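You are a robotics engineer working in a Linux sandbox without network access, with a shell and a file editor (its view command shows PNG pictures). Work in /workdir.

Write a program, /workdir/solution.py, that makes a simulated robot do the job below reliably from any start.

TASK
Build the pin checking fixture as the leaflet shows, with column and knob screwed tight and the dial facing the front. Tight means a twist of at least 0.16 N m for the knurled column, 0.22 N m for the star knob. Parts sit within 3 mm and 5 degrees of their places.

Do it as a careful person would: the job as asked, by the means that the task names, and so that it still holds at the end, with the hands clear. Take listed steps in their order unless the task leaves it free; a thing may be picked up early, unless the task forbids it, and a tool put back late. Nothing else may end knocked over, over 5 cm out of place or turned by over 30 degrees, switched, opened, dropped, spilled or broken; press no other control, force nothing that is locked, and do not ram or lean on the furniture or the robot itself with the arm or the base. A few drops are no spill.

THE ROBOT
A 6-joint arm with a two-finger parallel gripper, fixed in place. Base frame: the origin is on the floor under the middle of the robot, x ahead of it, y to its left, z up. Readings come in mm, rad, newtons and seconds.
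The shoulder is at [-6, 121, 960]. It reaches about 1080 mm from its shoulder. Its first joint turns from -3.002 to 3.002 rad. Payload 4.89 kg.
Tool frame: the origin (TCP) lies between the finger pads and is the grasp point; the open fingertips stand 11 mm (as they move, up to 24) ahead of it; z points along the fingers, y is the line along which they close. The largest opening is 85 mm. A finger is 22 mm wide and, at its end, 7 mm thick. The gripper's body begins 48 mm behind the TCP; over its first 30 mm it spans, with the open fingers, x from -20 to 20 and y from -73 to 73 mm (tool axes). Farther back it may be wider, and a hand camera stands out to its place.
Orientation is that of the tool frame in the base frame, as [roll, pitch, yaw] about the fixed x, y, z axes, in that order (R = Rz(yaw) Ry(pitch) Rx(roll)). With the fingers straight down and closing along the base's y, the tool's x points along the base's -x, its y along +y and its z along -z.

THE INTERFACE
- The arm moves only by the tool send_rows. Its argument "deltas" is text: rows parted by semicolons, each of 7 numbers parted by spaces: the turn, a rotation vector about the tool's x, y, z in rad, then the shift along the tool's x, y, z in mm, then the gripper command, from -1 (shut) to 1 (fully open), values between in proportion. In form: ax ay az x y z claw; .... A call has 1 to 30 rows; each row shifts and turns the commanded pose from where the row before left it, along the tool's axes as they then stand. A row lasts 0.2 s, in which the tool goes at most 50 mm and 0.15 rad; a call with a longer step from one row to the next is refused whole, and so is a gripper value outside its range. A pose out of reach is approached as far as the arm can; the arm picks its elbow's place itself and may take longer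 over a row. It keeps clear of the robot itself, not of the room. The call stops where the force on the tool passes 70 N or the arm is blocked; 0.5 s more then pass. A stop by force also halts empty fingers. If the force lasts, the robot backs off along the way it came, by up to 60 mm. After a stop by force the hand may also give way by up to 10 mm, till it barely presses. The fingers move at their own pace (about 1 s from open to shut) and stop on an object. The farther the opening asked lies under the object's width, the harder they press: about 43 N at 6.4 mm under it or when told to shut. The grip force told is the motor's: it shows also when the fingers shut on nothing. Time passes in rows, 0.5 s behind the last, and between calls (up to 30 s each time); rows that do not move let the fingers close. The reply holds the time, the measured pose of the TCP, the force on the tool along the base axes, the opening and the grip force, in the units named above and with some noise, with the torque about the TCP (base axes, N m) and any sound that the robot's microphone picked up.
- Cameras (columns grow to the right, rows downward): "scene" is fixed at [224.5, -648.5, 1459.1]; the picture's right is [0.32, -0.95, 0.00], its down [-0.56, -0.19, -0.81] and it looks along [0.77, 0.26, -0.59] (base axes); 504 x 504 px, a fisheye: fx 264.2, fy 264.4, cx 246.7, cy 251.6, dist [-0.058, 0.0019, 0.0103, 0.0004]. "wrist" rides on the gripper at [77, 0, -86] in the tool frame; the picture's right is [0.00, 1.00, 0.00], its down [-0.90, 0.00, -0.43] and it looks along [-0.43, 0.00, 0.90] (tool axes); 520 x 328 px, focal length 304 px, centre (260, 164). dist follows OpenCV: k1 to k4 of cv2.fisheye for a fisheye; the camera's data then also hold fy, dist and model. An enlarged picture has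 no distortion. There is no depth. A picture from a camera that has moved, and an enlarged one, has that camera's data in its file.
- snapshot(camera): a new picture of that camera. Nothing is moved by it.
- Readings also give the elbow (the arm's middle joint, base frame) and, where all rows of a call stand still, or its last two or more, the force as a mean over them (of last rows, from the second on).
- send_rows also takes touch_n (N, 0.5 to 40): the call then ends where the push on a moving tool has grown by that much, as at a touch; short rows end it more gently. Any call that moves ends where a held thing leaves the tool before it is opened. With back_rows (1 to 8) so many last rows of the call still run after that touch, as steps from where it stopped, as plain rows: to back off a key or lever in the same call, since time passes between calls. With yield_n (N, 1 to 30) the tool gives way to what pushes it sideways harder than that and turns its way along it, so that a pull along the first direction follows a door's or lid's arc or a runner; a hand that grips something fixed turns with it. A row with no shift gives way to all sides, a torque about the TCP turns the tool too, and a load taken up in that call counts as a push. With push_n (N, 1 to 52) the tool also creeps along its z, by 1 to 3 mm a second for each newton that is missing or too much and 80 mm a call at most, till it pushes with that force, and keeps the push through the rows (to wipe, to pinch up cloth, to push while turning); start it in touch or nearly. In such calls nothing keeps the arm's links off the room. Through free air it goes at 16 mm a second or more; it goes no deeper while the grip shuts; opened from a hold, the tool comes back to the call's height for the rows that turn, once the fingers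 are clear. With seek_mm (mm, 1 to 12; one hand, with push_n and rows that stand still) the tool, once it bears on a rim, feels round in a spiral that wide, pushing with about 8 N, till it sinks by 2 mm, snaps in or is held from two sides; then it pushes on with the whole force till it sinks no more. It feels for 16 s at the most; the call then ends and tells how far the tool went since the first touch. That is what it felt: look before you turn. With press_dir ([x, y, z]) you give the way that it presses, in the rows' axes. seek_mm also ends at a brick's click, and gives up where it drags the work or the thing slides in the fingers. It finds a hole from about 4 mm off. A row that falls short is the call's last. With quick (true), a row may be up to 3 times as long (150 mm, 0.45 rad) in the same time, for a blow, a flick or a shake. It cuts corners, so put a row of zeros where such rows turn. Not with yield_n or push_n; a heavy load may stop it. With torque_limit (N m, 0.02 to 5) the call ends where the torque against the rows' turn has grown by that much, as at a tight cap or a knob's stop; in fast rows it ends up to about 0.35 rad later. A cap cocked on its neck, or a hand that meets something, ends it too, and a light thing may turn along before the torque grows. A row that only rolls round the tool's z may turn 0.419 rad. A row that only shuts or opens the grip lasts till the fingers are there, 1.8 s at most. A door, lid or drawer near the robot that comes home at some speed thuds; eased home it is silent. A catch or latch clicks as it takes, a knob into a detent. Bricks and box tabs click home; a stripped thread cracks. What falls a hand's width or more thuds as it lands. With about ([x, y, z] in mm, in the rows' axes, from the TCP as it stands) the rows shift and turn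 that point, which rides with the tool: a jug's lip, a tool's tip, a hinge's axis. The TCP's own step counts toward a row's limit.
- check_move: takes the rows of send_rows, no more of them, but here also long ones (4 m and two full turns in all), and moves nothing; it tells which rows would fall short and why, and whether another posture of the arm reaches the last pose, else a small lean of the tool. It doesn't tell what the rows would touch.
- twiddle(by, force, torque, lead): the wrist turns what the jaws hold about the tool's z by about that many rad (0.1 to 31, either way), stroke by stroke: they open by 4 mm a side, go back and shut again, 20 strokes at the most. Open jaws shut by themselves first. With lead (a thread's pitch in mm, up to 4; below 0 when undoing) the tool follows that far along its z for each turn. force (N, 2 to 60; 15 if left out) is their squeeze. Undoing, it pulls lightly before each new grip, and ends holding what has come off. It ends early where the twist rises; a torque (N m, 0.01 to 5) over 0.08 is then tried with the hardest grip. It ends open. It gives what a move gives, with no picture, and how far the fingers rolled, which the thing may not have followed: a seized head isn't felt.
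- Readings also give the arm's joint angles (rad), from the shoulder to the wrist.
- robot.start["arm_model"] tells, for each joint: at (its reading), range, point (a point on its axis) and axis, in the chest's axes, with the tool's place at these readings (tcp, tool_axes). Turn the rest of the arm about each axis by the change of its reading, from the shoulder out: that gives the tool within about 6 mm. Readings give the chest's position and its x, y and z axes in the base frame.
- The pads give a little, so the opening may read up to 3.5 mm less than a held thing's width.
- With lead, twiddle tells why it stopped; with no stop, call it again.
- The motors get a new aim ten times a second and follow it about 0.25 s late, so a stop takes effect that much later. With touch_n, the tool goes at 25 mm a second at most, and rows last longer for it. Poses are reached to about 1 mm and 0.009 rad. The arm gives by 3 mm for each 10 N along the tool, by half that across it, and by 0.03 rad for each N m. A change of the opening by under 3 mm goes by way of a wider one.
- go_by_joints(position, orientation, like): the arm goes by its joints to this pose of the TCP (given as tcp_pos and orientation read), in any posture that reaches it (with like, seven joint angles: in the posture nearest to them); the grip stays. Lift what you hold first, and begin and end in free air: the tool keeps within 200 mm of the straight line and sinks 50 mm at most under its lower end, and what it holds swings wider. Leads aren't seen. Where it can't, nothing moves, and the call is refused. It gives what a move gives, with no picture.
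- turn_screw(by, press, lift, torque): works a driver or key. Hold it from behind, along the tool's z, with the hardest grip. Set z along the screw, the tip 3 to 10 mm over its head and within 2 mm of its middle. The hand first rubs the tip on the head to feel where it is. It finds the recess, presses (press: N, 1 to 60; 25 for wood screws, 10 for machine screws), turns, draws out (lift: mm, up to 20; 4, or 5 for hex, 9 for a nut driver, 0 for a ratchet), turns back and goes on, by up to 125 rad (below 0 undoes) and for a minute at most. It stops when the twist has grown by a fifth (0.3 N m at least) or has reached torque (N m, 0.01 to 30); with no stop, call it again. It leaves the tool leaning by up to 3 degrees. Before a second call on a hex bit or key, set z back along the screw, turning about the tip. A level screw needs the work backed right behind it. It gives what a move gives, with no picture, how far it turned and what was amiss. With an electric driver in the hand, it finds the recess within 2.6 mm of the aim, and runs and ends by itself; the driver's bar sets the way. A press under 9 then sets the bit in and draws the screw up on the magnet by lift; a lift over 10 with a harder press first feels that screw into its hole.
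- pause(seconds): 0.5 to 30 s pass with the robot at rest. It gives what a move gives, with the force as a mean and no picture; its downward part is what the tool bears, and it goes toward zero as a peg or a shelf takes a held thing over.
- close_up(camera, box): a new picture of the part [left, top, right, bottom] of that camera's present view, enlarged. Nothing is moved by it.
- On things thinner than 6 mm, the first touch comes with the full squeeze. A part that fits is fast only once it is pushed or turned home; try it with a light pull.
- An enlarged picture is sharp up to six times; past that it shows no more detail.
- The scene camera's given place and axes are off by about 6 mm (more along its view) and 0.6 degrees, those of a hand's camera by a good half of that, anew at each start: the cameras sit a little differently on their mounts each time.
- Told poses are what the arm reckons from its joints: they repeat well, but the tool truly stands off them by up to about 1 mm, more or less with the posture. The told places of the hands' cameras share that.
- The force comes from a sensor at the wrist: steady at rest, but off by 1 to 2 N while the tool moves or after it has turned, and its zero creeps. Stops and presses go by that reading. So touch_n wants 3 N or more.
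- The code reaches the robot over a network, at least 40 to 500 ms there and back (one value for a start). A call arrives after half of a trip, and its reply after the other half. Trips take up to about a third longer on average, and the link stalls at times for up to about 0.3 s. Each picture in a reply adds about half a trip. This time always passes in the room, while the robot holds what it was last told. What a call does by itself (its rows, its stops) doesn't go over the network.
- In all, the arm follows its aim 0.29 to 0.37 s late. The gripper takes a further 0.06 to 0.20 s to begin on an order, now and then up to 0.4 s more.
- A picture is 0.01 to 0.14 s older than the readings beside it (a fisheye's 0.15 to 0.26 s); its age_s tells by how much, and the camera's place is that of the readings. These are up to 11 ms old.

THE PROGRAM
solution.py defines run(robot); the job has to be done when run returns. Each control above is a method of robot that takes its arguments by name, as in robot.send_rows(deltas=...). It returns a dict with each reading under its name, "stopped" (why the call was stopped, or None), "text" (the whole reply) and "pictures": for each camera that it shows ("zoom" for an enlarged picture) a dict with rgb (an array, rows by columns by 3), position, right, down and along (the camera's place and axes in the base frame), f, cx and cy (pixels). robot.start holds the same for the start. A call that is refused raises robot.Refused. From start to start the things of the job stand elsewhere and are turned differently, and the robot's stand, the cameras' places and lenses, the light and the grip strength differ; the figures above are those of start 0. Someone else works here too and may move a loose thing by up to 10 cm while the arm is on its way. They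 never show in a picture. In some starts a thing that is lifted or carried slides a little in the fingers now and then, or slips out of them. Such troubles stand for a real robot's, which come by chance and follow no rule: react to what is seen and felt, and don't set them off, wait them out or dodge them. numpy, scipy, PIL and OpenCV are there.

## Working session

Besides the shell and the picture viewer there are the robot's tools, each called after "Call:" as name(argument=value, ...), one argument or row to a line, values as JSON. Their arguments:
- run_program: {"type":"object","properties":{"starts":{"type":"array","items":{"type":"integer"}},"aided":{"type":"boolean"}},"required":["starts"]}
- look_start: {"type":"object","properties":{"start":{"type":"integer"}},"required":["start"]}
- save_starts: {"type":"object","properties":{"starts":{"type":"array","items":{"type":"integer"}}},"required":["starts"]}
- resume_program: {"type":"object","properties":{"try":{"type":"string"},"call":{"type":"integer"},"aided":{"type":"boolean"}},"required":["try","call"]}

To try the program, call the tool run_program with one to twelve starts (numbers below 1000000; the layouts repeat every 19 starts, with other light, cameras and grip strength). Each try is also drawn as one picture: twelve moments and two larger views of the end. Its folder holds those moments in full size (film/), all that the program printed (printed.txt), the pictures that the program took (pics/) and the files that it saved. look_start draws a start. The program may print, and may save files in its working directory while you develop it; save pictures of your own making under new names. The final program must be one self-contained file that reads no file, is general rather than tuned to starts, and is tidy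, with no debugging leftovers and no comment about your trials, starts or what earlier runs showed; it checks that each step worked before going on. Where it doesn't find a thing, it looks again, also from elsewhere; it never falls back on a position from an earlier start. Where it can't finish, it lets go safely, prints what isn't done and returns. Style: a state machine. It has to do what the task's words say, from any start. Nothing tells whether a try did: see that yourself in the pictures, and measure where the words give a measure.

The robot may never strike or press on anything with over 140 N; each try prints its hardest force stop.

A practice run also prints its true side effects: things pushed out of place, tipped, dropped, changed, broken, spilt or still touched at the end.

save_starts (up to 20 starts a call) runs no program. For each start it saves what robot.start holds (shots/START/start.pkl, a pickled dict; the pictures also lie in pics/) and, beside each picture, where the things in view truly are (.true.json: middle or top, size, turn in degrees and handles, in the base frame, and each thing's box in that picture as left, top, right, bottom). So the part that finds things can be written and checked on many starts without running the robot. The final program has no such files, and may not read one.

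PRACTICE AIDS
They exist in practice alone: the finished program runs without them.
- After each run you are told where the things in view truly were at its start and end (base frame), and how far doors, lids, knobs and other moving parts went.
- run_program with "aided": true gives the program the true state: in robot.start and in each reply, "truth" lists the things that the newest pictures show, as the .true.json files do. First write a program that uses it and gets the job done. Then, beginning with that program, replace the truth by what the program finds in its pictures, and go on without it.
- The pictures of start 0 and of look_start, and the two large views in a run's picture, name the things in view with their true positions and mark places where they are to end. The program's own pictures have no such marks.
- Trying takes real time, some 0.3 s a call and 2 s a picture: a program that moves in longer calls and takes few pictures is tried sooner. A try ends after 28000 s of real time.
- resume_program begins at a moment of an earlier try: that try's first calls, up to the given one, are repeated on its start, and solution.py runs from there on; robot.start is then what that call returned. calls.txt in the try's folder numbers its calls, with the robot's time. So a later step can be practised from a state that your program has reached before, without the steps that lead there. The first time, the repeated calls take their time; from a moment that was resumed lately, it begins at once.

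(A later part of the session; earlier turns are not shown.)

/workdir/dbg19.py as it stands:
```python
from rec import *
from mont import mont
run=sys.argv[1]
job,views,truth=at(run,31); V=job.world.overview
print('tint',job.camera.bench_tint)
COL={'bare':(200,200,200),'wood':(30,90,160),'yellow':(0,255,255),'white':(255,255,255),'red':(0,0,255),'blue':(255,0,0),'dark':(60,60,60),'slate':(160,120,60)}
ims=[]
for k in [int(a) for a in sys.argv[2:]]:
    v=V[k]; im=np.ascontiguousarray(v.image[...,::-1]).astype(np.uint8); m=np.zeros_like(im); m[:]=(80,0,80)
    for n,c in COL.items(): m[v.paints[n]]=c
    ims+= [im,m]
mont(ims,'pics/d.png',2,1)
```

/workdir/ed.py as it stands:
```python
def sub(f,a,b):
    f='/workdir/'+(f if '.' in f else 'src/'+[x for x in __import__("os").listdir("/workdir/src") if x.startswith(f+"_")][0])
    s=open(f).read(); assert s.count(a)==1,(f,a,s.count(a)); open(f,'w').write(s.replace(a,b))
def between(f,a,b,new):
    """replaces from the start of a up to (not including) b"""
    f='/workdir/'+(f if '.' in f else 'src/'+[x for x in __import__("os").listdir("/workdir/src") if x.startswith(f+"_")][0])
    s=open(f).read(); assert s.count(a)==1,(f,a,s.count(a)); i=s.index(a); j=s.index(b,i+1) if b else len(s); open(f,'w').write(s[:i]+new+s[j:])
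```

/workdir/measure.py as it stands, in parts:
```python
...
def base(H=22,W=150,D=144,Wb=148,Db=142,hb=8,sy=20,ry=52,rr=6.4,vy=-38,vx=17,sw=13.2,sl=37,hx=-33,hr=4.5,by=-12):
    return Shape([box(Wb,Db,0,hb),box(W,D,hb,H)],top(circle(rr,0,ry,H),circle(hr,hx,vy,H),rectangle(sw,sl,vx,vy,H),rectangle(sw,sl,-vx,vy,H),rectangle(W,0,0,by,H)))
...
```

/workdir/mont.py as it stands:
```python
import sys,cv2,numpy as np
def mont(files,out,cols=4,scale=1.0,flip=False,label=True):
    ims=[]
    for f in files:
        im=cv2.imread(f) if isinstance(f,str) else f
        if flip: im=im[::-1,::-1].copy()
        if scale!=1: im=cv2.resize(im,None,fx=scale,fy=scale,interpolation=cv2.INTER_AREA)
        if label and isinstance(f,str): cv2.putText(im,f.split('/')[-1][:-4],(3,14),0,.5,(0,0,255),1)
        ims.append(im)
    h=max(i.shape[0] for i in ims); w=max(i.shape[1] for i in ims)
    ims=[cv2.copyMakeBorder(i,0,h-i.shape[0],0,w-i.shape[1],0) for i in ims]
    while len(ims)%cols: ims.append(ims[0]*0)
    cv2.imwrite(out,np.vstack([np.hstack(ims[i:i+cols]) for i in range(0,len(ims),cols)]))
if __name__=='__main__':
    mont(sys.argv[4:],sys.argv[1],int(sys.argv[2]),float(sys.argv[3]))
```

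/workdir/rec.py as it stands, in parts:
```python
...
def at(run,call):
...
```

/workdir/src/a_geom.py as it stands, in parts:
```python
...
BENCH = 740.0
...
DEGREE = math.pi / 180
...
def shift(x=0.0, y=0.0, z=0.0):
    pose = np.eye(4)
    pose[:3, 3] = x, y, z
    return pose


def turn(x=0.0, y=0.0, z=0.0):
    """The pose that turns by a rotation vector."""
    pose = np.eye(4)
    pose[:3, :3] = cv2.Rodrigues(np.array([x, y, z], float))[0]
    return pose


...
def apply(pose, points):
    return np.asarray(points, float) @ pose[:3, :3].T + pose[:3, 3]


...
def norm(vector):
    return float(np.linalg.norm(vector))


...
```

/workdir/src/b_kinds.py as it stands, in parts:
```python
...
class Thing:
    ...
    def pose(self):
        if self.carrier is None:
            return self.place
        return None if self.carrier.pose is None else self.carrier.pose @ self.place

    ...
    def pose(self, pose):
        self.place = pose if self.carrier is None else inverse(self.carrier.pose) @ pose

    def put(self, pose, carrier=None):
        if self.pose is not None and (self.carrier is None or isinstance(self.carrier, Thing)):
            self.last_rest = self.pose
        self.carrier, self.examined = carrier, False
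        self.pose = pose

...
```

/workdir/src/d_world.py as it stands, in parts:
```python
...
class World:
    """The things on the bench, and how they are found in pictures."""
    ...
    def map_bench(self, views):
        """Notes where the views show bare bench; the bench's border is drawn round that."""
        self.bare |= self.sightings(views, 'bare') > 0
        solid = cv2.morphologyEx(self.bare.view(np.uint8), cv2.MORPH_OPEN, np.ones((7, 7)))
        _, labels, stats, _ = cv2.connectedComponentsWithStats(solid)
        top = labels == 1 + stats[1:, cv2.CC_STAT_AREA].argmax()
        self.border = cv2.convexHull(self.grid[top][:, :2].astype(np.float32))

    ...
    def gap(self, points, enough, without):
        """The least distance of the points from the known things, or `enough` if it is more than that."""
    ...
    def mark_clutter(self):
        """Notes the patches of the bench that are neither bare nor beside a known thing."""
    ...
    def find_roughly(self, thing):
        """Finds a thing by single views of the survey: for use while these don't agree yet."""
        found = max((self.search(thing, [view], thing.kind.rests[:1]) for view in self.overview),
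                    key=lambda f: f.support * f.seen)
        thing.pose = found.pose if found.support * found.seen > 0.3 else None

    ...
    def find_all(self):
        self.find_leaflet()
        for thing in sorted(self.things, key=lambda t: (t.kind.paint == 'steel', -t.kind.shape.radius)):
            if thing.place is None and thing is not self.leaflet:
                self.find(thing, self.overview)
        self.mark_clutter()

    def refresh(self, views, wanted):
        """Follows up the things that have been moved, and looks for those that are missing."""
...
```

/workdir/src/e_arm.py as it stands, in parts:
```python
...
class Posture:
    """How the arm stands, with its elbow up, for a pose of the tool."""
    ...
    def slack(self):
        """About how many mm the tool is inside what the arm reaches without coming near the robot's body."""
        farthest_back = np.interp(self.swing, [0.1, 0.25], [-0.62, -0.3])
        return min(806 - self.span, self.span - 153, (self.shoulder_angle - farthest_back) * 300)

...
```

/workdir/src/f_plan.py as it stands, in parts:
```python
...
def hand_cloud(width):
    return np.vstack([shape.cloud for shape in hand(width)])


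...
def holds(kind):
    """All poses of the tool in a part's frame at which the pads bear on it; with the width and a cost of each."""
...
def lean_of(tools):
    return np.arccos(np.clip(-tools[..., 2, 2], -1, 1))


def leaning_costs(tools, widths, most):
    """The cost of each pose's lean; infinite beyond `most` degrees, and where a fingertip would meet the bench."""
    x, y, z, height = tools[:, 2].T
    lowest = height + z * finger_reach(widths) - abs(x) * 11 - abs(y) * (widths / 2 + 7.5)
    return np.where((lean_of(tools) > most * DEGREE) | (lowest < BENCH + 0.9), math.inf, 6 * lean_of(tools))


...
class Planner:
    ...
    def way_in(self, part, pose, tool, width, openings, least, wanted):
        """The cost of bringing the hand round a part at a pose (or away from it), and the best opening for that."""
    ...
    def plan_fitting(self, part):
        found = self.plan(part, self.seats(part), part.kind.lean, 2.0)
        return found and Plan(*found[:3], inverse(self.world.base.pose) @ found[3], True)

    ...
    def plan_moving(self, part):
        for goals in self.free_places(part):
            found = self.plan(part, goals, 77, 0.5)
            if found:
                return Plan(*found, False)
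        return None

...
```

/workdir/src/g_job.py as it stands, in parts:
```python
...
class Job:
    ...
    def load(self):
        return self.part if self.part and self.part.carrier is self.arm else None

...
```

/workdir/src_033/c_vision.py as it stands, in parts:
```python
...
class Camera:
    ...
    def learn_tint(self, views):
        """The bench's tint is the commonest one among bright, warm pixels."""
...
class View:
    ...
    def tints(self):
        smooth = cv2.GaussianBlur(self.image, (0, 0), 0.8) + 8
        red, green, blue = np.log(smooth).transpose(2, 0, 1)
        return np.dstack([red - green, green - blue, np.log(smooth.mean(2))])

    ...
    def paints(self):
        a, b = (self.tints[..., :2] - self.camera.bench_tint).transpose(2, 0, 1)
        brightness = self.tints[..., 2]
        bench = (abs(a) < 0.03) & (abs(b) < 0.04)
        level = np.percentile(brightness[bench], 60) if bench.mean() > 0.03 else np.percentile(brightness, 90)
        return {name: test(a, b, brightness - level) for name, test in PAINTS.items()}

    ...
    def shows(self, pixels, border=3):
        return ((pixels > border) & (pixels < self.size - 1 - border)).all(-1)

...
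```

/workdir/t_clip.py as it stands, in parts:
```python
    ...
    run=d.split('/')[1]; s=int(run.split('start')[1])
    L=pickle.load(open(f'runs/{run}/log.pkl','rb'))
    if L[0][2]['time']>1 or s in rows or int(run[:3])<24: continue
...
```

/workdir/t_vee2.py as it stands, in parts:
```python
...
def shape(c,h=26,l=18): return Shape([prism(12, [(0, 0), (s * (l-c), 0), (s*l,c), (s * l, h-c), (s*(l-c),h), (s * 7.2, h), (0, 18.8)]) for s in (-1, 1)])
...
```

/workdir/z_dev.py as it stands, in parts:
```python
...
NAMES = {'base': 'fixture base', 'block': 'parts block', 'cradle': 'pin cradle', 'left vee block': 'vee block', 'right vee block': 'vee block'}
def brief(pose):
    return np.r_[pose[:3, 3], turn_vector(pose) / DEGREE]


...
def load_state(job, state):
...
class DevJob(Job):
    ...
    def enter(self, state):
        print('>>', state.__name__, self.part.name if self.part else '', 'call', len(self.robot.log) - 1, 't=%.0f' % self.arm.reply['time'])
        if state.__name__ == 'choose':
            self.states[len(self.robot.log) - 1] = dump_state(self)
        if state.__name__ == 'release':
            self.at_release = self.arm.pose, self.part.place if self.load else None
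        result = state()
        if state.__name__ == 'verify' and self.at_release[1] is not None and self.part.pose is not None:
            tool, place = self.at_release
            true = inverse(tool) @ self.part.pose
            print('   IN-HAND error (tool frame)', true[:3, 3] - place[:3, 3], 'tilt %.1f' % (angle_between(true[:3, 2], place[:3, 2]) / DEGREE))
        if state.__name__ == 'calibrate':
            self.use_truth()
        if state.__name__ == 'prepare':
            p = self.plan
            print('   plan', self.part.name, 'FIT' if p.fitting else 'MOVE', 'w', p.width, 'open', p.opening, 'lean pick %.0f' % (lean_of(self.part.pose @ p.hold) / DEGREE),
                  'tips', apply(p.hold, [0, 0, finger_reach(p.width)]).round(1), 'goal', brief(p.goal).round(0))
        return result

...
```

```bash
cd /workdir; sed -n 175,470p src/c_vision.py
```

```text
class Edges:
    """The edges that a body should show in a view, and the picture's contrast across each of them."""

    def __init__(self, view, body, others, reach):
        shape, pose = body
        self.scale = view.focal / norm(apply(pose, shape.middle) - view.eye)
        self.reach = float(np.clip(math.ceil(reach * self.scale), 3, 90))
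        step = np.clip(shape.radius * self.scale / 25, 2, 6)
        found = [outline(group, pose, view, step) for group in shape.groups]
        for points, normal in shape.loops:
            corners = apply(pose, points)
            if normal is None or angle_between(view.eye - corners.mean(0), pose[:3, :3] @ normal) < 70 * DEGREE:
                points, normals = pace(corners, view.project(corners), step)
                open_to_view = ~shape.covers(apply(inverse(pose), points), apply(inverse(pose), view.eye), -0.1)
                found.append((points[open_to_view], normals[open_to_view]))
        points, normals = (np.vstack(column) for column in zip(*found))
        seen = view.shows(view.project(points))
        seen[seen] = ~view.hides(points[seen], others)
        self.view, self.share_seen = view, seen.mean() if len(seen) else 0.0
        self.points, self.normals = points[seen], normals[seen]
        self.offsets = np.arange(-self.reach, self.reach + 0.1, 0.5)

    def contrast(self):
        offsets = np.arange(-self.reach - 1, self.reach + 1.1, 0.5)
        lines = self.view.project(self.points)[:, None] + offsets[:, None] * self.normals[:, None]
        tangents = self.normals[:, None, ::-1] * [1, -1]
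        colours = sum(cv2.remap(self.view.image, (lines + k * tangents).astype(np.float32), None, cv2.INTER_LINEAR,
                                borderMode=cv2.BORDER_REPLICATE) for k in (-1.2, 0, 1.2)) / 3
        return np.linalg.norm(colours[:, 4:] - colours[:, :-4], axis=2) / 2

    def peaks(self):
        """The strength, from 0 to 1, of each crest of the contrast; 0 beside the crests."""
        c = self.contrast
        crest = np.pad((c[:, 1:-1] >= c[:, 2:]) & (c[:, 1:-1] > c[:, :-2]), ((0, 0), (1, 1)))
        return crest * np.clip((c - 2) / (c + 3), 0, 1)

    def nearest(self):
        """For each point, the offset in pixels of its likeliest edge, and that edge's strength."""
        k = (self.peaks * np.exp(-(self.offsets / self.reach) ** 2)).argmax(1).clip(1, len(self.offsets) - 2)
        rows = np.arange(len(k))
        before, peak, after = (self.contrast[rows, k + i] for i in (-1, 0, 1))
        vertex = 0.25 * (before - after) / np.minimum(before - 2 * peak + after, -1e-3)
        return self.offsets[k] + vertex.clip(-0.5, 0.5), self.peaks[rows, k]

    def slopes(self, frame):
        """Pixels across each edge for small shifts along, and turns about, the axes of a frame."""
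        camera = self.view.pose
        local = apply(inverse(camera), self.points)
        pull = np.c_[self.normals, -(self.normals * local[:, :2]).sum(1) / local[:, 2]] * self.view.focal / local[:, 2:]
        pull = pull @ camera[:3, :3].T @ frame[:3, :3]
        return np.c_[pull, np.cross(apply(inverse(frame), self.points), pull)]


def edges_of(bodies, views, others, reach):
    edges = [Edges(view, body, list(others) + [b for b in bodies if b is not body], reach)
             for view in views for body in bodies
             if view.shows(view.project(apply(body[1], body[0].middle)), -body[0].radius * view.focal / 150)]
    return [e for e in edges if len(e.points) > 4]


def robust_step(slopes, edges, spread, so_far):
    """The change of the unknowns that best brings the edges onto those of the picture."""
    offsets, strength = (np.concatenate(column) for column in zip(*(e.nearest() for e in edges)))
    step = np.zeros(len(spread))
    for tolerance in (2, 1.3, 0.9, 0.7):
        weights = strength / (1 + ((slopes @ step - offsets) / tolerance) ** 2) / 8
        stiffness = slopes.T @ (slopes * weights[:, None]) + np.diag(spread ** -2.0)
        step = np.linalg.solve(stiffness, slopes.T @ (weights * offsets) - so_far / spread ** 2)
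    return step


def best_jump(slopes, edges, spread):
    """The change, out of a grid over the spread, that brings most edges near an edge of the picture."""
    reach = np.abs(slopes).mean(0) * spread
    counts = np.ceil(reach / 0.7) * (reach > 0.3)
    while np.prod(2 * counts + 1) > 3000:
        counts[counts.argmax()] -= 1
    jumps = np.stack(np.meshgrid(*(np.linspace(-s, s, int(2 * n + 1)) * (n > 0) for s, n in zip(spread, counts))), -1)
    jumps = jumps.reshape(-1, len(spread))
    blur = max(1.0, (reach / np.maximum(counts, 1)).max())
    score, first = np.zeros(len(jumps)), 0
    for e in edges:
        size = 2 * round(blur) + 1
        strength = cv2.blur(cv2.dilate(e.peaks.astype(np.float32), np.ones((1, size))), (size, 1))
        places = np.round((jumps @ slopes[first:first + len(strength)].T + e.reach) * 2).astype(int)
        score += strength[np.arange(len(strength)), places.clip(0, len(e.offsets) - 1)].sum(1)
        first += len(strength)
    return jumps[(score * (1 - 0.02 * ((jumps / spread) ** 2).sum(1))).argmax()]


@dataclass
class Match:
    pose: np.ndarray
    support: float = 0.0    # the share of its visible edges that the pictures bear out
    seen: float = 0.0       # the largest share of its edges that any of the pictures could show


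def best_of(*matches):
    return max(matches, key=lambda found: found.support)


def support(bodies, views, others):
    edges = edges_of(bodies, views, others, 0)
    if not edges:
        return 0.0, 0.0
    hits = [(abs(offset) < max(1.3, 0.35 * e.scale)) * np.minimum(strength / 0.4, 1)
            for e in edges for offset, strength in [e.nearest()]]
    return float(np.concatenate(hits).mean()), max(e.share_seen for e in edges)


def match(shape, pose, views, others, spread, frame=None, riders=()):
    """Fits a shape to the edges in the views. `spread` bounds the search: shifts along and turns about the axes
    of `frame` (level axes at the shape's pivot, if none is given). `riders` are bodies that move with it."""
    frame = shift(*apply(pose, shape.pivot)) if frame is None else frame
    spread = np.maximum(np.array(spread, float), 1e-5)
    lever = np.r_[np.ones(3), np.full(3, shape.radius)]
    change = np.zeros(6)

    def moved():
        motion = frame @ shift(*change[:3]) @ turn(*change[3:]) @ inverse(frame)
        return [(s, motion @ p) for s, p in [(shape, pose), *riders]]

    for share in (1, 0.35, 0, 0, 0):
        edges = edges_of(moved(), views, others, max(norm(spread * lever) * share, 0.6))
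        if not edges:
            return Match(pose)
        slopes = np.vstack([e.slopes(frame) for e in edges])
        change += best_jump(slopes, edges, spread * share) if share else robust_step(slopes, edges, spread, change)
    return Match(moved()[0][1], *support(moved(), views, others))


def level(distance, degrees=0.0, height=0.0):
    """The spread of a thing that stays level."""
    return distance, distance, height, 0, 0, degrees * DEGREE


def calibrate(camera, thing, views):
    """Finds how the camera truly sits, and with it the thing's pose, from views of it from all round:
    roughly from where each view alone puts the thing, then finely from all edges."""
    spread = np.array([5, 5, 0.05, 0.001, 0.001, 0.05] + [3] * 3 + [0.006] * 3)
    shape, pose, correction = *thing.body, camera.correction
    marks = [view.project(apply(match(shape, pose, [view], [], level(20, 3, 4)).pose, shape.pieces[0])) for view in views]

    def misses(change):
        thing.pose = pose @ shift(*change[:3]) @ turn(*change[3:6])
        camera.correction = correction @ shift(*change[6:9]) @ turn(*change[9:])
        pixels = [view.project(apply(thing.pose, shape.pieces[0])) for view in views]
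        return np.r_[np.subtract(pixels, marks).ravel() / 3, change / spread]

    change = least_squares(misses, np.zeros(12), x_scale=spread, loss='soft_l1').x
    for reach in (3, 2, 1.5, 1, 0, 0):
        misses(change)
        edges = edges_of([thing.body], views, [], reach)
        slopes = np.vstack([np.c_[e.slopes(thing.pose), -e.slopes(e.view.pose)] for e in edges])
        change += robust_step(slopes, edges, spread, change)
    misses(change)
    return support([thing.body], views, [])[0]


def paint_borne_out(kind, pose, views, others):
    """From 0 to 1, how well a kind's paint shows just inside its outline. Steel mirrors its surroundings there,
    so for it a little of its own tint anywhere is enough."""
    painted, enough = [], 0.18 if kind.paint == 'steel' else 0.55
    for view in views:
        if kind.paint == 'steel':
            painted += list(view.paints['steel'][view.silhouette(kind.shape.pieces, pose)])
            continue
        if kind is KINDS['dial'] and angle_between(pose[:3, 3] - view.eye, pose[:3, 1]) > 55 * DEGREE:
            continue
        points, normals = outline(kind.painted or kind.shape.pieces, pose, view, 3)
        pixels = view.project(points) - normals * max(2.5, 1.5 * view.focal / norm(pose[:3, 3] - view.eye))
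        behind = kind.shape.covers(apply(inverse(pose), points), apply(inverse(pose), view.eye), -0.5)
        painted += list(view.read(view.paints[kind.paint], pixels[view.shows(pixels) & ~behind & ~view.hides(points, others)]))
    return min(1.0, np.mean(painted) / enough) if painted else 1.0


def shows_underside(pose, views, others):
    """Whether the gauge arm, lying flat, has its underside up: that is evenly lit, while its top has a patchy sheen."""
    spots = np.array(list(itertools.product(np.linspace(-11.5, 11.5, 9), (*range(-34, 3, 6), 24, 29, 34), [13.8])))
    for view in views:
        pixels = view.project(apply(pose, spots))
        seen = view.shows(pixels) & ~view.hides(apply(pose, spots), others)
        if seen.sum() >= 40:
            brightness = view.read(cv2.GaussianBlur(view.tints[..., 2], (0, 0), 1), pixels[seen])
            trends = np.c_[spots[seen], spots[seen, 1] ** 2]
            if np.std(brightness - trends @ np.linalg.lstsq(trends, brightness, rcond=None)[0]) < 0.04:
                return True
    return False


def blobs(mask):
    """The patches of a mask, each with its holes filled."""
    for contour in cv2.findContours(mask.view(np.uint8), cv2.RETR_EXTERNAL, cv2.CHAIN_APPROX_SIMPLE)[0]:
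        if cv2.contourArea(contour) > 25:
            yield cv2.drawContours(np.zeros(mask.shape, np.uint8), [contour], 0, 1, -1).view(bool)


def centroid(mask):
    moments = cv2.moments(mask.view(np.uint8))
    return np.array([moments['m10'], moments['m01']]) / max(moments['m00'], 1)


def guesses(kind, rest, height, view, blob, empty):
    """The poses of a kind, resting at a height, that best cover a blob and keep off the empty pixels;
    with how well each covers it. Where the picture's border cuts the blob, the kind is slid out till both match."""
    pieces = kind.painted or kind.shape.pieces
    corners = apply(rest, np.vstack(pieces))
    middle = (corners.min(0) + corners.max(0)) / 2
    target = view.at_height(centroid(blob), height + middle[2])
    standing = abs(rest[2, 2]) > 0.99
    count = 1 if standing and kind.sides == 0 else 36 // (kind.sides if standing else 1)
    area, cut, found = blob.sum(), blob.sum() > blob[1:-1, 1:-1].sum(), []
    for k in range(count):
        pose = shift(*target) @ turn(z=k * 10 * DEGREE) @ shift(*-middle) @ rest
        mask = view.silhouette(pieces, pose)
        if not 0.2 < area / max(np.count_nonzero(mask), 1) < 3:
            if k > 1 and not found:
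                break
            continue
        for _ in range(3 * cut):
            pose = shift(*1.5 * (target - view.at_height(centroid(mask), target[2]))) @ pose
            mask = view.silhouette(pieces, pose)
        overlap = np.count_nonzero(mask & blob) / np.count_nonzero(mask | blob)
        whole = view.silhouette(kind.shape.pieces, pose) if kind.painted else mask
        found.append((overlap - 2 * bool(kind.painted) * (empty & whole).sum() / max(whole.sum(), 1), overlap, pose))
    return [(overlap, pose) for _, overlap, pose in sorted(found, key=lambda f: -f[0])[:4] if overlap > 0.25]


class Space:
    """Cells of the air over the bench round a point, each with a cost: by about how many mm the views speak
    against a shape's filling it. In it a thing is sought that may lie in any way."""

    UNSEEN, WORST = 2.0, 6.0

    def __init__(self, shape, traces, others, centre, reach):
        """`traces` are pairs of a view and the mask of its pixels that may belong to the shape."""
        self.shape, self.step = shape, max(reach / 55, 1.2)
        self.low = np.r_[centre[:2] - reach, max(BENCH - 6, centre[2] - reach)]
        high = np.r_[centre[:2] + reach, min(BENCH + 170, centre[2] + reach)]
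        self.points = np.stack(np.meshgrid(*map(np.arange, self.low, high, [self.step] * 3), indexing='ij'), -1)
        self.costs = np.mean([self.dissent(view, mask, others, view.focal / norm(centre - view.eye))
                              for view, mask in traces], 0)
        self.costs[self.points[..., 2] < BENCH - 1] = self.WORST
        for other, pose in others:
            corners = apply(pose, other.points)
            near = ((self.points > corners.min(0)) & (self.points < corners.max(0))).all(-1)
            self.costs[near] += self.WORST * (other.distance(apply(inverse(pose), self.points[near])) < -1)
        self.random = np.random.default_rng(0)

    def dissent(self, view, mask, others, scale):
        """Each cell's distance, in a view, from the patches of a mask that aren't too large."""
        hidden = view.covered(view.hand + [body for body in others if not 60 < body[0].radius < 150])
        beside = np.ones(mask.shape, np.uint8)
        for blob in blobs(mask):
            beside[blob] = blob.sum() > 6 * (self.shape.radius * scale) ** 2
        costs = np.minimum(cv2.distanceTransform(beside, cv2.DIST_L2, 3), self.WORST * scale) / scale
        costs[hidden] = np.minimum(costs[hidden], self.UNSEEN)
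        pixels = view.project(self.points)
        return np.where(view.shows(pixels), view.read(costs, pixels), self.UNSEEN + 1)

    def leads(self):
        """The likeliest points, apart from each other, to lie inside the thing."""
        costs = uniform_filter(self.costs, max(3, round(9 / self.step)))
        for _ in range(5):
            if costs.min() > self.UNSEEN - 0.2:
                break
            point = self.points[np.unravel_index(costs.argmin(), costs.shape)]
            costs[np.linalg.norm(self.points - point, axis=-1) < self.shape.radius + 10] = self.WORST
            yield point

    def poses(self, point):
        """The best few poses, unlike each other, that a swarm of random ones round a point settles in."""
        shape, random, swarm = self.shape, self.random, 300
        marks = random.choice(shape.cloud, 150) - shape.middle
        spots = point + random.normal(0, shape.radius / 3, (swarm, 3))
        turns, costs = Rotation.from_quat(random.normal(size=(swarm, 4))).as_matrix(), np.full(swarm, math.inf)
        for size in np.geomspace(0.4, 0.02, 120):
            new_spots = spots + random.normal(0, size * shape.radius / 2, (swarm, 3))
            new_turns = Rotation.from_rotvec(random.normal(0, size, (swarm, 3))).as_matrix() @ turns
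            cells = np.round((marks @ new_turns.transpose(0, 2, 1) + new_spots[:, None] - self.low) / self.step)
            new_costs = self.costs[tuple(np.clip(cells, 0, np.array(self.costs.shape) - 1).astype(int).T)].mean(0)
            better = new_costs < costs
            spots[better], turns[better], costs[better] = new_spots[better], new_turns[better], new_costs[better]
        found = []
        for k in np.argsort(costs)[:60]:
            pose = shift(*spots[k])
            pose[:3, :3] = turns[k]
            if len(found) < 6 and costs[k] < min(costs.min() + 0.8, self.UNSEEN + 0.5) and all(
                    shape.distance(apply(inverse(other) @ pose, marks)).max() > 2.5 for other in found):
                found.append(pose @ shift(*-shape.middle))
        return found
```

```bash
cd /workdir; export OMP_NUM_THREADS=1; cat > t_light.py <<'EOF'
"""python t_light.py LEVEL [all|starts..]: the survey on recorded pictures, brightened so that the mean median green is LEVEL (0: as taken)."""
from rec import *
from multiprocessing import Pool
cv2.setNumThreads(1)
LEVEL=float(sys.argv[1]); runs=pickle.load(open('surveys.pkl','rb')); num=lambda r:int(r.split('start')[1])
def relit(job,V,level):
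    g=level/np.mean([np.median(v.image[...,1]) for v in V[:12]]) if level else 1
    for v in V:
        v.image=np.minimum(v.image*g,255).astype(np.float32)
        for k in('tints','paints','detail','glints'): v.__dict__.pop(k,None)
    return g
def one(run):
    t0=time.time()
    job,views,truth=at(run,60); old=job.world; L=job.robot.all
    S=pickle.load(open(f'runs/{run}/states.pkl','rb')); load_state(job,S[min(S)]); base=old.base.pose
    V=old.overview+views(old.overview[-1].call,6); g=relit(job,V,LEVEL); t=job.camera.bench_tint; job.camera.learn_tint(V[:12])
    w=World(); w.overview=V[:12]; w.map_bench(V[:12]); w.find_roughly(w.base); out=[]
    if w.base.pose is None or norm((w.base.pose-base)[:3,3])>20: out.append('ROUGH BASE')
    w.base.pose=base; w.map_bench(V[12:]); w.find_all()
    T=list({(t['name'],tuple(t['centre'])):t for _,_,r in L[:min(S)+1] for t in r.get('truth') or []}.values())
    if not T: T=[dict(name=NAMES.get(t.name,t.name),centre=t.middle) for t in old.things if t.pose is not None]
    for th in w.things:
        c=[t for t in T if t['name']==NAMES.get(th.name,th.name)]
        if th.carrier or not c: continue
        if th.pose is None: out.append(th.name+':none')
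        elif min(norm((th.middle-t['centre'])[:2]) for t in c)>(6 if th is not w.leaflet else 25): out.append(th.name+':WRONG')
    return '%s g%.2f dtint %s area %.2f clutter %.3f %.0fs '%(run,g,job.camera.bench_tint-t,cv2.contourArea(w.border)/cv2.contourArea(old.border),w.clutter.sum()/w.on_bench.sum(),time.time()-t0)+' | '.join(out)
if __name__=='__main__':
    a=sys.argv[2:]
    if a==['all']: pass
    elif a: runs=[r for r in runs if str(num(r)) in a]
    else: runs=list({num(r)%19:r for r in runs if num(r) not in(119,98,86)}.values())
    with Pool(2) as p:
        for r in p.imap(one,runs): print(r,flush=True)
EOF
python t_light.py 0 119 98 86 11; time python t_light.py 190
```

```text
027_start11 g1.00 dtint [0. 0.] area 0.98 clutter 0.041 25s 
032_start86 g1.00 dtint [0. 0.] area 1.01 clutter 0.081 15s 
033_start98 g1.00 dtint [0. 0.] area 1.00 clutter 0.087 9s 
036_start119 g1.00 dtint [0. 0.] area 1.03 clutter 0.061 10s block:none | end stop:WRONG | brass bush:none
036_start114 g1.52 dtint [0. 0.] area 0.99 clutter 0.055 10s 
036_start115 g1.38 dtint [0.   0.01] area 0.92 clutter 0.063 24s end stop:WRONG
036_start116 g1.26 dtint [0. 0.] area 1.01 clutter 0.039 18s 
036_start118 g1.10 dtint [0. 0.] area 1.01 clutter 0.086 10s 
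032_start81 g1.45 dtint [0.   0.01] area 0.56 clutter 0.035 18s block:none | end stop:none | gauge arm:none | brass bush:none | dial gauge:none
032_start83 g1.32 dtint [0.   0.01] area 0.89 clutter 0.067 18s 
027_start10 g1.31 dtint [0. 0.] area 1.01 clutter 0.056 28s 
032_start87 g1.18 dtint [0.   0.01] area 0.91 clutter 0.065 18s 
033_start88 g1.62 dtint [0.   0.01] area 1.00 clutter 0.111 21s thick washer:WRONG
033_start89 g1.33 dtint [0.   0.01] area 1.00 clutter 0.120 12s left vee block:WRONG
036_start147 g1.36 dtint [0.   0.01] area 0.72 clutter 0.073 27s dial gauge:none
036_start110 g1.04 dtint [0. 0.] area 0.99 clutter 0.099 24s 
036_start111 g1.11 dtint [0. 0.] area 1.00 clutter 0.041 25s 
036_start112 g1.54 dtint [0.   0.01] area 0.99 clutter 0.090 10s 
036_start113 g1.63 dtint [0.   0.01] area 1.00 clutter 0.089 9s 
033_start103 g1.22 dtint [0. 0.] area 0.97 clutter 0.092 25s 
033_start104 g1.42 dtint [0.   0.01] area 0.99 clutter 0.081 22s 
036_start117 g1.20 dtint [0. 0.] area 1.01 clutter 0.098 22s 
032_start82 g1.41 dtint [0.   0.01] area 0.80 clutter 0.036 14s 
real	3m0.490s
user	5m52.099s
sys	0m0.575s
```

```bash
cd /workdir; export OMP_NUM_THREADS=1; cat > /tmp/e4.py <<'EOF'
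from ed import sub, between
sub('c', '''    def paints(self):
        a, b = (self.tints[..., :2] - self.camera.bench_tint).transpose(2, 0, 1)
''', '''    def paints(self):
        """Where each paint shows. In glare the red and then the green are cut off; the tint is made up for that."""
        a, b = (self.tints[..., :2] - self.camera.bench_tint).transpose(2, 0, 1)
        no_red, no_green, no_blue = (self.image > 250).transpose(2, 0, 1)
        b = np.where(no_green & ~no_blue & (b > -0.1), np.maximum(b, 0), b)
        a = np.where(no_red & (b > -0.06), np.maximum(a, np.clip(b / 2, 0, 0.15) * ~no_green), a)
''')
EOF
python /tmp/e4.py; python dbg19.py 036_start119 8 10 6; python t_light.py 0 119 98 86 11; time python t_light.py 190
```

```text
tint [0.1 0.2]
027_start11 g1.00 dtint [0. 0.] area 0.98 clutter 0.041 26s 
032_start86 g1.00 dtint [0. 0.] area 1.01 clutter 0.042 14s 
033_start98 g1.00 dtint [0. 0.] area 1.00 clutter 0.086 10s 
036_start119 g1.00 dtint [0. 0.] area 1.60 clutter 0.056 8s 
036_start114 g1.52 dtint [0. 0.] area 0.99 clutter 0.055 10s 
036_start115 g1.38 dtint [0.   0.01] area 0.99 clutter 0.055 22s end stop:WRONG
036_start116 g1.26 dtint [0. 0.] area 1.01 clutter 0.039 18s 
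036_start118 g1.10 dtint [0. 0.] area 1.01 clutter 0.086 10s 
032_start81 g1.45 dtint [0.   0.01] area 1.00 clutter 0.050 10s 
032_start83 g1.32 dtint [0.   0.01] area 1.01 clutter 0.046 23s 
027_start10 g1.31 dtint [0. 0.] area 1.01 clutter 0.042 38s 
032_start87 g1.18 dtint [0.   0.01] area 1.01 clutter 0.035 26s 
033_start88 g1.62 dtint [0.   0.01] area 1.00 clutter 0.102 37s thick washer:WRONG
033_start89 g1.33 dtint [0.   0.01] area 1.00 clutter 0.086 18s left vee block:WRONG
036_start147 g1.36 dtint [0.   0.01] area 0.98 clutter 0.047 41s 
036_start110 g1.04 dtint [0. 0.] area 0.99 clutter 0.099 32s 
036_start111 g1.11 dtint [0. 0.] area 1.00 clutter 0.041 32s 
036_start112 g1.54 dtint [0.   0.01] area 1.02 clutter 0.086 13s 
036_start113 g1.63 dtint [0.   0.01] area 1.00 clutter 0.089 15s 
033_start103 g1.22 dtint [0. 0.] area 0.97 clutter 0.092 34s 
033_start104 g1.42 dtint [0.   0.01] area 0.99 clutter 0.082 33s 
036_start117 g1.20 dtint [0. 0.] area 1.01 clutter 0.087 34s 
032_start82 g1.41 dtint [0.   0.01] area 1.00 clutter 0.113 22s 
real	3m59.982s
user	7m39.260s
sys	0m0.818s
```

View /workdir/pics/d.png

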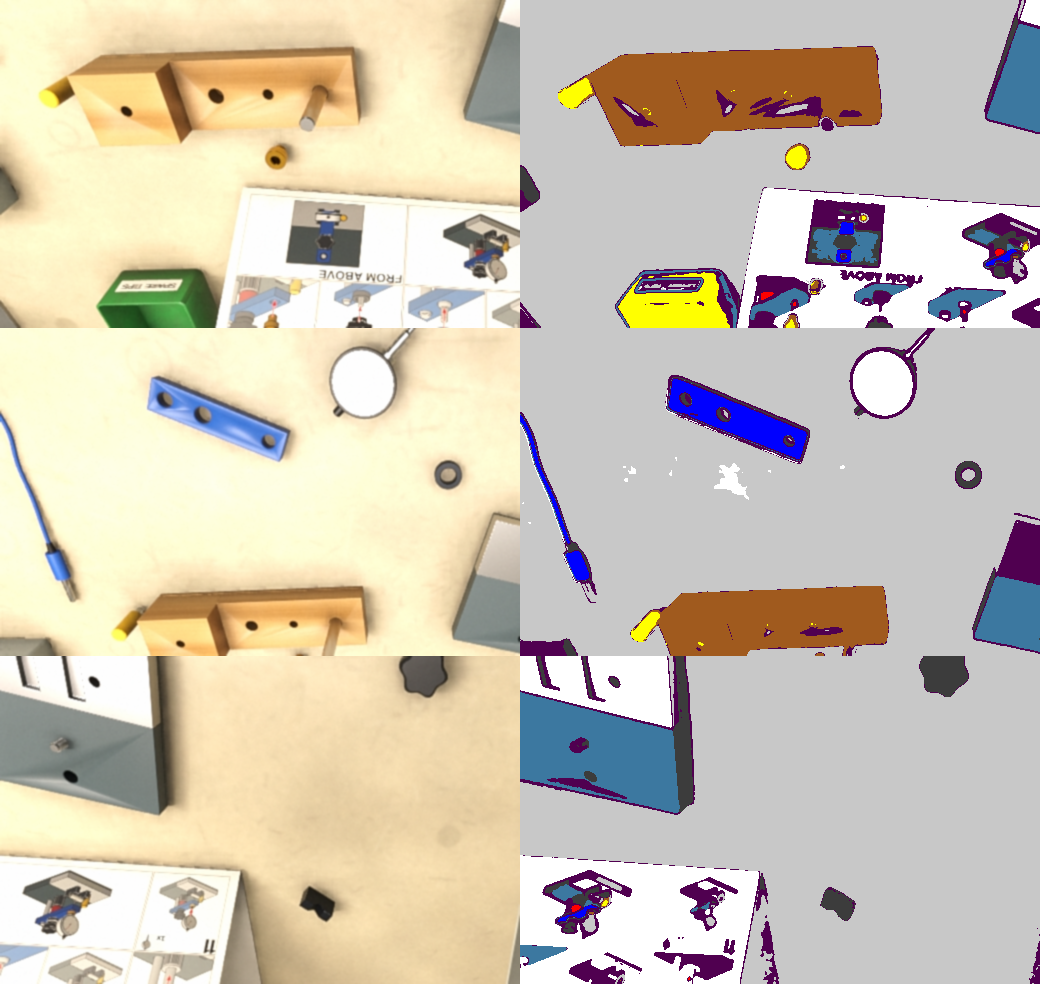

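```bash
cd /workdir; export OMP_NUM_THREADS=1; sed -i "s/if state.__name__ == 'prepare':/if state.__name__ == 'prepare' and self.plan:/" z_dev.py; sed -n 20,148p src/b_kinds.py; python pv.py 036_start116 336 346
```

```text
    paint: str
    painted: list = None    # the pieces that bear the paint, if not all
    sides: int = 1          # how often it looks the same in a turn about its z; 0 if it is round
    rests: list = field(default_factory=lambda: [np.eye(4)])   # poses on a flat top, the usual one first
    slants: list = ()       # attitudes from which it tips over into the usual one
    reversible: bool = False    # whether it is the same upside down
    doubles: list = ()      # moves after which it looks nearly the same
    grips: list = ()
    entry: float = 0.0      # the way from its first touch at the fixture to its seat
    drop: float = 0.0       # how far above its seat it is brought, for want of room for the fingers
    torque: tuple = None    # N m that it must be screwed to, and that are aimed at
    lean: float = 20.0      # degrees by which the hand may lean while fitting it
    tolerance: float = 2.3  # mm by which it may sit beside its seat
    mark: tuple = None      # the point at which that is measured, if not its middle

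    def usual(self, pose):
        """Of the poses in which it looks just the same, the one nearest to a way in which it rests."""
        flips = [np.eye(4)] + self.reversible * [self.shape.spun(y=math.pi)]
        twins = [pose @ flip @ turn(z=angle) for flip in flips for angle in all_round(self.sides or 72)]
        return max(twins, key=lambda twin: max(twin[2, :3] @ rest[2, :3] for rest in self.rests) + twin[2, 2] / 100)


DOWN = turn(y=math.pi)
LAID = turn(x=-QUARTER)


def on_top(*loops):
    return [(loop, UP) for loop in loops]


def resting(shape, attitude):
    return shift(z=-apply(attitude, shape.points)[:, 2].min()) @ attitude


def side_grip(bottom, top, tips, width, headings=all_round(24), breadth=0.0):
    """A grip from above on upright faces that run from bottom to top, with the fingertips at height `tips`."""
    middle = (max(bottom, tips) + min(top, tips + 24)) / 2
    patch = np.array(list(itertools.product(np.linspace(-breadth / 2, breadth / 2, 9 if breadth else 1),
                                            np.linspace(middle - top, middle - bottom, 33))))
    return Grip([shift(z=middle) @ turn(z=angle) @ DOWN for angle in headings], width, middle - tips, patch)


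def end_grip(bottom, top, radius):
    """A grip on the two ends of a round part that lies on its side."""
    return Grip([shift(z=(bottom + top) / 2) @ turn(x=side) for side in (QUARTER, -QUARTER)], top - bottom, 4.5,
                circle(radius)[:, :2])


def loose_part(shape, paint, grips, attitudes, **more):
    return Kind(shape, paint, rests=[resting(shape, a) for a in attitudes], grips=grips, **more)


def make_kinds():
    upright, flipped = np.eye(4), turn(x=math.pi)
    along, across = (0, math.pi), (QUARTER, -QUARTER)

    base = Shape([box(147, 141, 0, 8), box(150, 144, 8, 24)],
                 on_top(circle(6.2, 0, 52, 24), circle(4.25, -32.5, -38, 24), rectangle(150, 0, 0, -12, 24),
                        rectangle(150, 144, z=24),
                        rectangle(13.2, 37, 17, -38, 24), rectangle(13.2, 37, -17, -38, 24)),
                 [cylinder(4, 24, 38, (0, 1), y=20)])
    block = Shape([box(220, 60, 0, 26), box(66, 60, 26, 54, 77)],
                  on_top(circle(4.5, 76, 0, 54), circle(6.5, 10, 0, 26), circle(4.5, -35, 0, 26)))
    cradle = Shape([box(70, 50, 0, 5.5), box(8, 36, 5.5, 20, 18), box(8, 36, 5.5, 20, -18)])
    leaflet = Shape([prism(420, [(-96, 0), (96, 0), (40, 265)])])
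    half_vee = np.array([(0, 0), (17.6, 0), (18, 0.4), (18, 25.6), (17.6, 26), (7.2, 26), (0, 18.8)])
    vee = Shape([prism(12, half_vee * [side, 1]) for side in (-1, 1)])
    stop = Shape([cylinder(4, 0, 12.5, (0.8, 0)), cylinder(7.5, 12.5, 49, (0.5, 1.1))])
    pin = Shape([cylinder(6, -24, 24, (0.8, 0.8))],
                [(circle(6, z=s * z), None) for s in (-1, 1) for z in (20, 21.1)]
                + [(circle(2.2, z=s * 24), s * UP) for s in (-1, 1)])
    column = Shape([cylinder(13, 0, 30), cylinder(7, 30, 69, (0, 3)), cylinder(4, 69, 86, (0, 1))])
    rod = Shape([cylinder(6, 0, 85, (1, 1))])
    sleeve = Shape([cylinder(12, 0, 20, (0.5, 0.5))])
    arm = Shape([box(27.8, 116.8, 0, 13.8)],
                [(circle(radius, 0, y, z), normal) for radius, y in ((6.2, -45), (7.2, 13.2), (6.4, 45.3))
                 for z, normal in ((13.8, UP), (0, -UP))])
    washer = Shape([cylinder(13, 0, 9, (0.4, 0.4))])
    knob = Shape([cylinder(11, 0, 11), cylinder(16.4, 11, 25, (0, 2.6))]
                 + [cylinder(6, 11, 25, (0, 2.6), 13.7 * math.cos(a), 13.7 * math.sin(a)) for a in all_round(6)])
    bush = Shape([cylinder(6, 0, 12, (0.8, 0)), cylinder(10, 12, 22, (0.5, 0.5))],
                 [(circle(4.65, z=22), UP), (circle(4.3), -UP)])

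    facing = turn(x=QUARTER)
    face = apply(facing, cylinder(25.3, 9.9, 10))
    dial = Shape([apply(facing, cylinder(26, -10, 5)), apply(facing, cylinder(28, 5, 10, (0, 0.5))),
                  cylinder(6, -31.5, -25), cylinder(4, -54.5, -25, (1.5, 0)), cylinder(2, -77, -54, (1.2, 0)),
                  cylinder(4, 25, 36.5, (0, 0.5))],
                 [(apply(facing, circle(radius, z=10 * s)), np.array([0, -s, 0])) for radius, s in ((25.3, 1), (26, -1))])
    by_bezel = side_grip(5, 10, -4.5, 56).turned(facing)
    by_body = side_grip(-5, 10, 0, 52).turned(facing @ flipped)
    by_middle = Grip([turn(z=angle) @ turn(y=QUARTER) for angle in all_round(24)], 12, 5,
                     np.c_[np.linspace(-12, 12, 25), np.zeros(25)])
    by_sides = [side_grip(0, 14, 2.5, 28, across, 40).turned(shift(y=y)) for y in (0, -35, 35)]
    by_flats = [side_grip(2, 14, 3, 14, across, 20).turned(shift(0, -10, 7) @ turn(y=side)) for side in across]

    return {
        'base': Kind(base, 'slate', [box(150, 84, 8, 24, y=30)]),
        'block': Kind(block, 'wood'),
        'cradle': Kind(cradle, 'wood', sides=2),
        'leaflet': Kind(leaflet, 'white'),
        'vee': loose_part(vee, 'dark', [side_grip(0, 22, 11, 12, across, 30), side_grip(0, 26, 11, 36, along, 10)],
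                          [upright, turn(y=QUARTER), LAID, flipped], entry=6, sides=2, doubles=[shift(z=26) @ flipped]),
        'stop': loose_part(stop, 'yellow', [side_grip(13, 48, 35, 15), end_grip(0, 49, 3)], [upright, LAID, flipped],
                           entry=12.5, painted=stop.pieces[1:], sides=0),
        'pin': loose_part(pin, 'steel', [by_middle, side_grip(-23, 23, 8, 12), end_grip(-24, 24, 4)], [LAID],
                          entry=3, drop=6, sides=0, slants=[turn(x=-QUARTER / 2)], reversible=True,
                          doubles=[shift(z=2.5), shift(z=-2.5)]),
        'column': loose_part(column, 'steel', [side_grip(0, 30, 17, 26), side_grip(31, 66, 36, 14)],
                             [upright, LAID], entry=14, torque=(0.16, 0.34), lean=1, sides=0),
        'rod': loose_part(rod, 'steel', [side_grip(1, 84, 56, 12)], [upright, LAID], entry=16, sides=0, reversible=True),
        'sleeve': loose_part(sleeve, 'red', [side_grip(0.5, 19.5, 4, 24), end_grip(0, 20, 9)], [upright, LAID],
                             entry=56, sides=0, reversible=True),
        'arm': loose_part(arm, 'blue', [by_sides[0], *by_flats, *by_sides[1:]],
                          [upright, turn(y=QUARTER), LAID, facing], entry=36, reversible=True,
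                          slants=[turn(y=side / 2) for side in across], doubles=[turn(z=math.pi)], tolerance=2.0,
                          mark=(0, -45, 7)),
        'washer': loose_part(washer, 'dark', [side_grip(0.5, 8.5, 1.5, 26)], [upright, LAID], entry=22, sides=0,
                             reversible=True),
        'knob': loose_part(knob, 'dark', [side_grip(11, 22.5, 10, 35.5, all_round(6), 14),
                                          side_grip(-11, 0, -9, 22).turned(flipped)],
                           [upright, LAID, flipped], entry=13, torque=(0.22, 0.27), lean=1, sides=6,
                           doubles=[turn(z=20 * DEGREE), turn(z=-20 * DEGREE)]),
        'bush': loose_part(bush, 'yellow', [side_grip(12.5, 21.5, 13.5, 20), side_grip(-12, -1, -10, 12).turned(flipped)],
                           [upright, LAID, flipped], entry=12, sides=0, tolerance=2.9),
        'dial': loose_part(dial, 'white', [by_bezel, by_body], [LAID, facing], entry=45.5, lean=50, painted=[face],
                           doubles=[turn(y=5 * DEGREE), turn(y=-5 * DEGREE)], tolerance=2.9, mark=(0, 0, -35)),
    }
```

View /workdir/pics/d.png

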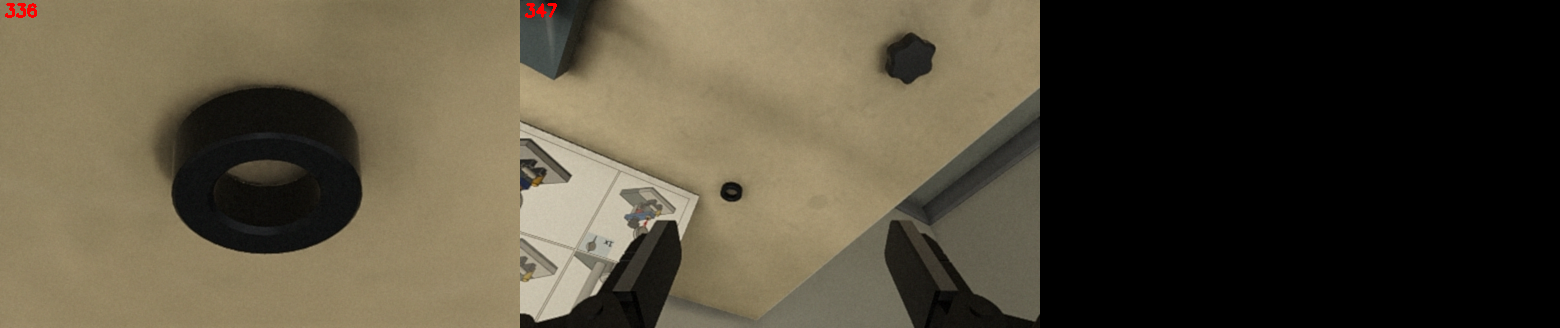

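```bash
cd /workdir; export OMP_NUM_THREADS=1; cat > t_far.py <<'EOF'
"""How far out each part can be picked (free bench), against where the layouts put it."""
from rec import *
runs=pickle.load(open('surveys.pkl','rb')); far=collections.defaultdict(list); near=collections.defaultdict(list)
for L,run in {int(r.split('start')[1])%19:r for r in runs if r>'026'}.items():
    log=pickle.load(open(f'runs/{run}/log.pkl','rb'))
    for t in {(t['name'],tuple(t['centre'])):t for _,_,r in log[:25] for t in r.get('truth') or []}.values():
        far[t['name']].append((round(math.hypot(t['centre'][0]-60,t['centre'][1])),L))
job,views,truth=at('036_start116',345); w=job.world
for t in w.things:
    if t is not w.base: t.carrier=t.place=None
w.mark_clutter(); w.clutter[:]=False
for p in w.parts[1:]:
    res=[]
    for r in range(960,1130,15):
        ok=0
        for yaw in (0,.8,1.57,2.4,3.14,-1.57):
            rest=p.kind.rests[0]; mid=apply(rest,p.kind.shape.middle)*[1,1,0]
            p.put(shift(60+r,-100*0,BENCH+(17 if 'pin' in p.name else 0))@turn(z=yaw)@shift(*-mid)@rest)
            tools,widths,costs=holds(p.kind); pri=costs+leaning_costs(p.pose@tools,widths,float(os.environ.get('LEAN',62)))
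            ks=[k for k in np.argsort(pri) if pri[k]<math.inf and Posture(p.pose@tools[k]).reachable]
            ok+=any(job.planner.way_in(p,p.pose,p.pose@tools[k],widths[k],[widths[k]+8],.5,5)[0]<math.inf for k in ks)
            if not p.kind.sides and 'pin' not in p.name: ok*=6; break
        res.append(ok)
    p.put(None); f=sorted(set(far[NAMES.get(p.name,p.name)]))
    print(p.name.ljust(16),res,'farthest',f[-3:],'nearest',f[:2])
EOF
python t_far.py
```

```text
right vee block  [6, 6, 6, 6, 6, 4, 4, 4, 2, 0, 0, 0] farthest [(927, 7), (945, 5), (1011, 10)] nearest [(415, 6), (426, 6)]
end stop         [6, 6, 6, 6, 6, 6, 6, 6, 0, 0, 0, 0] farthest [(780, 5), (794, 16), (795, 11)] nearest [(273, 9), (304, 8)]
reference pin    [6, 6, 6, 6, 6, 6, 6, 6, 2, 0, 0, 0] farthest [(778, 14), (806, 2), (817, 16)] nearest [(598, 6), (616, 9)]
knurled column   [6, 6, 6, 6, 6, 6, 6, 6, 0, 0, 0, 0] farthest [(815, 11), (834, 16), (889, 10)] nearest [(627, 7), (659, 8)]
guide rod        [6, 6, 6, 6, 6, 6, 6, 6, 6, 0, 0, 0] farthest [(761, 2), (775, 10), (816, 11)] nearest [(411, 8), (491, 4)]
height sleeve    [6, 6, 6, 6, 6, 6, 6, 6, 0, 0, 0, 0] farthest [(811, 7), (811, 11), (855, 14)] nearest [(482, 12), (553, 17)]
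gauge arm        [4, 4, 4, 4, 4, 4, 2, 2, 2, 2, 2, 0] farthest [(677, 2), (688, 11), (826, 3)] nearest [(349, 9), (353, 17)]
thick washer     [6, 6, 6, 6, 6, 6, 6, 0, 0, 0, 0, 0] farthest [(989, 16), (992, 2), (997, 3)] nearest [(508, 12), (564, 5)]
star knob        [6, 6, 6, 6, 6, 6, 6, 4, 0, 0, 0, 0] farthest [(878, 2), (896, 10), (931, 16)] nearest [(608, 18), (715, 7)]
brass bush       [6, 6, 6, 6, 6, 6, 6, 6, 0, 0, 0, 0] farthest [(766, 10), (796, 5), (804, 16)] nearest [(359, 17), (400, 18)]
dial gauge       [6, 6, 6, 6, 6, 6, 5, 3, 3, 0, 0, 0] farthest [(778, 7), (786, 14), (807, 11)] nearest [(417, 9), (419, 17)]
```

```bash
cd /workdir; export OMP_NUM_THREADS=1; head -5 runs/036_start116/trace.txt; cat > /tmp/t.py <<'EOF'
from rec import *
job,views,truth=at('036_start116',345); w=job.world; p=w.named['thick washer']
w.refresh([views(345,1)[0]],p); print(p.middle, brief(w.leaflet.pose))
P=job.planner
tools,widths,costs=holds(p.kind); pri=costs+leaning_costs(p.pose@tools,widths,62)
ks=[k for k in np.argsort(pri) if pri[k]<math.inf and Posture(p.pose@tools[k]).reachable]
for k in ks:
    T=p.pose@tools[k]; cl=apply(T,hand_cloud(34))
    print(k,'%.1f'%pri[k],'lean %.0f'%(lean_of(T)/DEGREE),'az %.0f'%(math.atan2(T[1,2],T[0,2])/DEGREE),'roll %.2f slack %.0f'%(Posture(T).roll,Posture(T).slack),'low %.1f'%(cl[:,2].min()-BENCH),'gap %.1f'%w.gap(cl,30,[p]),P.way_in(p,p.pose,T,26,[34],.5,5), [round(Posture(T@shift(z=-d)).slack) for d in(15,35,70)])
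print(P.plan_fitting(p),P.plan_moving(p))
EOF
python /tmp/t.py
```

```text
>> survey  call 0 t=0
>> calibrate  call 19 t=18
   calibration 0.9825890064239502 [-0.67 -1.09 -5.26  0.17  0.08  0.05]
   leaflet [1099.98  262.16  -90.2 ] [[1086.0, 264.0, 873.0]]
>> choose  call 31 t=46
[963.69 501.95 744.5 ] [1099.98  262.16  740.     -0.     -0.    -90.2 ]
8881 11.6 lean 45 az 15 roll 0.10 slack 23 low 1.9 gap 26.6 (inf, None) [34, 49, 75]
8882 11.6 lean 45 az 30 roll -0.12 slack 30 low 1.9 gap 22.6 (inf, None) [41, 57, 84]
8880 11.6 lean 45 az -0 roll 0.33 slack 6 low 1.9 gap 30.0 (inf, None) [15, 28, 51]
1788 11.6 lean 45 az -0 roll -2.81 slack 6 low 1.9 gap 30.0 (inf, None) [15, 28, 51]
8883 11.6 lean 45 az 45 roll -0.36 slack 25 low 1.9 gap 20.7 (inf, None) [37, 52, 77]
1791 11.6 lean 45 az 45 roll 2.78 slack 25 low 1.9 gap 20.7 (inf, None) [37, 52, 77]
8884 11.6 lean 45 az 60 roll -0.62 slack 11 low 1.9 gap 17.6 (inf, None) [21, 34, 55]
1792 11.6 lean 45 az 60 roll 2.52 slack 11 low 1.9 gap 17.6 (inf, None) [21, 34, 55]
8521 14.2 lean 60 az 15 roll 0.08 slack 32 low -27.4 gap 30.0 (inf, None) [46, 65, 96]
8522 14.2 lean 60 az 30 roll -0.09 slack 41 low -27.4 gap 26.7 (inf, None) [56, 75, 109]
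8520 14.2 lean 60 az -0 roll 0.25 slack 10 low -27.4 gap 30.0 (inf, None) [22, 38, 65]
2148 14.2 lean 60 az -0 roll -2.89 slack 10 low 1.7 gap 30.0 (inf, None) [22, 38, 65]
8523 14.2 lean 60 az 45 roll -0.28 slack 36 low -27.4 gap 22.2 (inf, None) [50, 68, 100]
2151 14.2 lean 60 az 45 roll 2.87 slack 36 low 1.7 gap 22.2 (inf, None) [50, 68, 100]
8524 14.2 lean 60 az 60 roll -0.50 slack 18 low -27.4 gap 12.1 (inf, None) [30, 46, 74]
2152 14.2 lean 60 az 60 roll 2.64 slack 18 low 1.7 gap 12.1 (inf, None) [30, 46, 74]
None None
```

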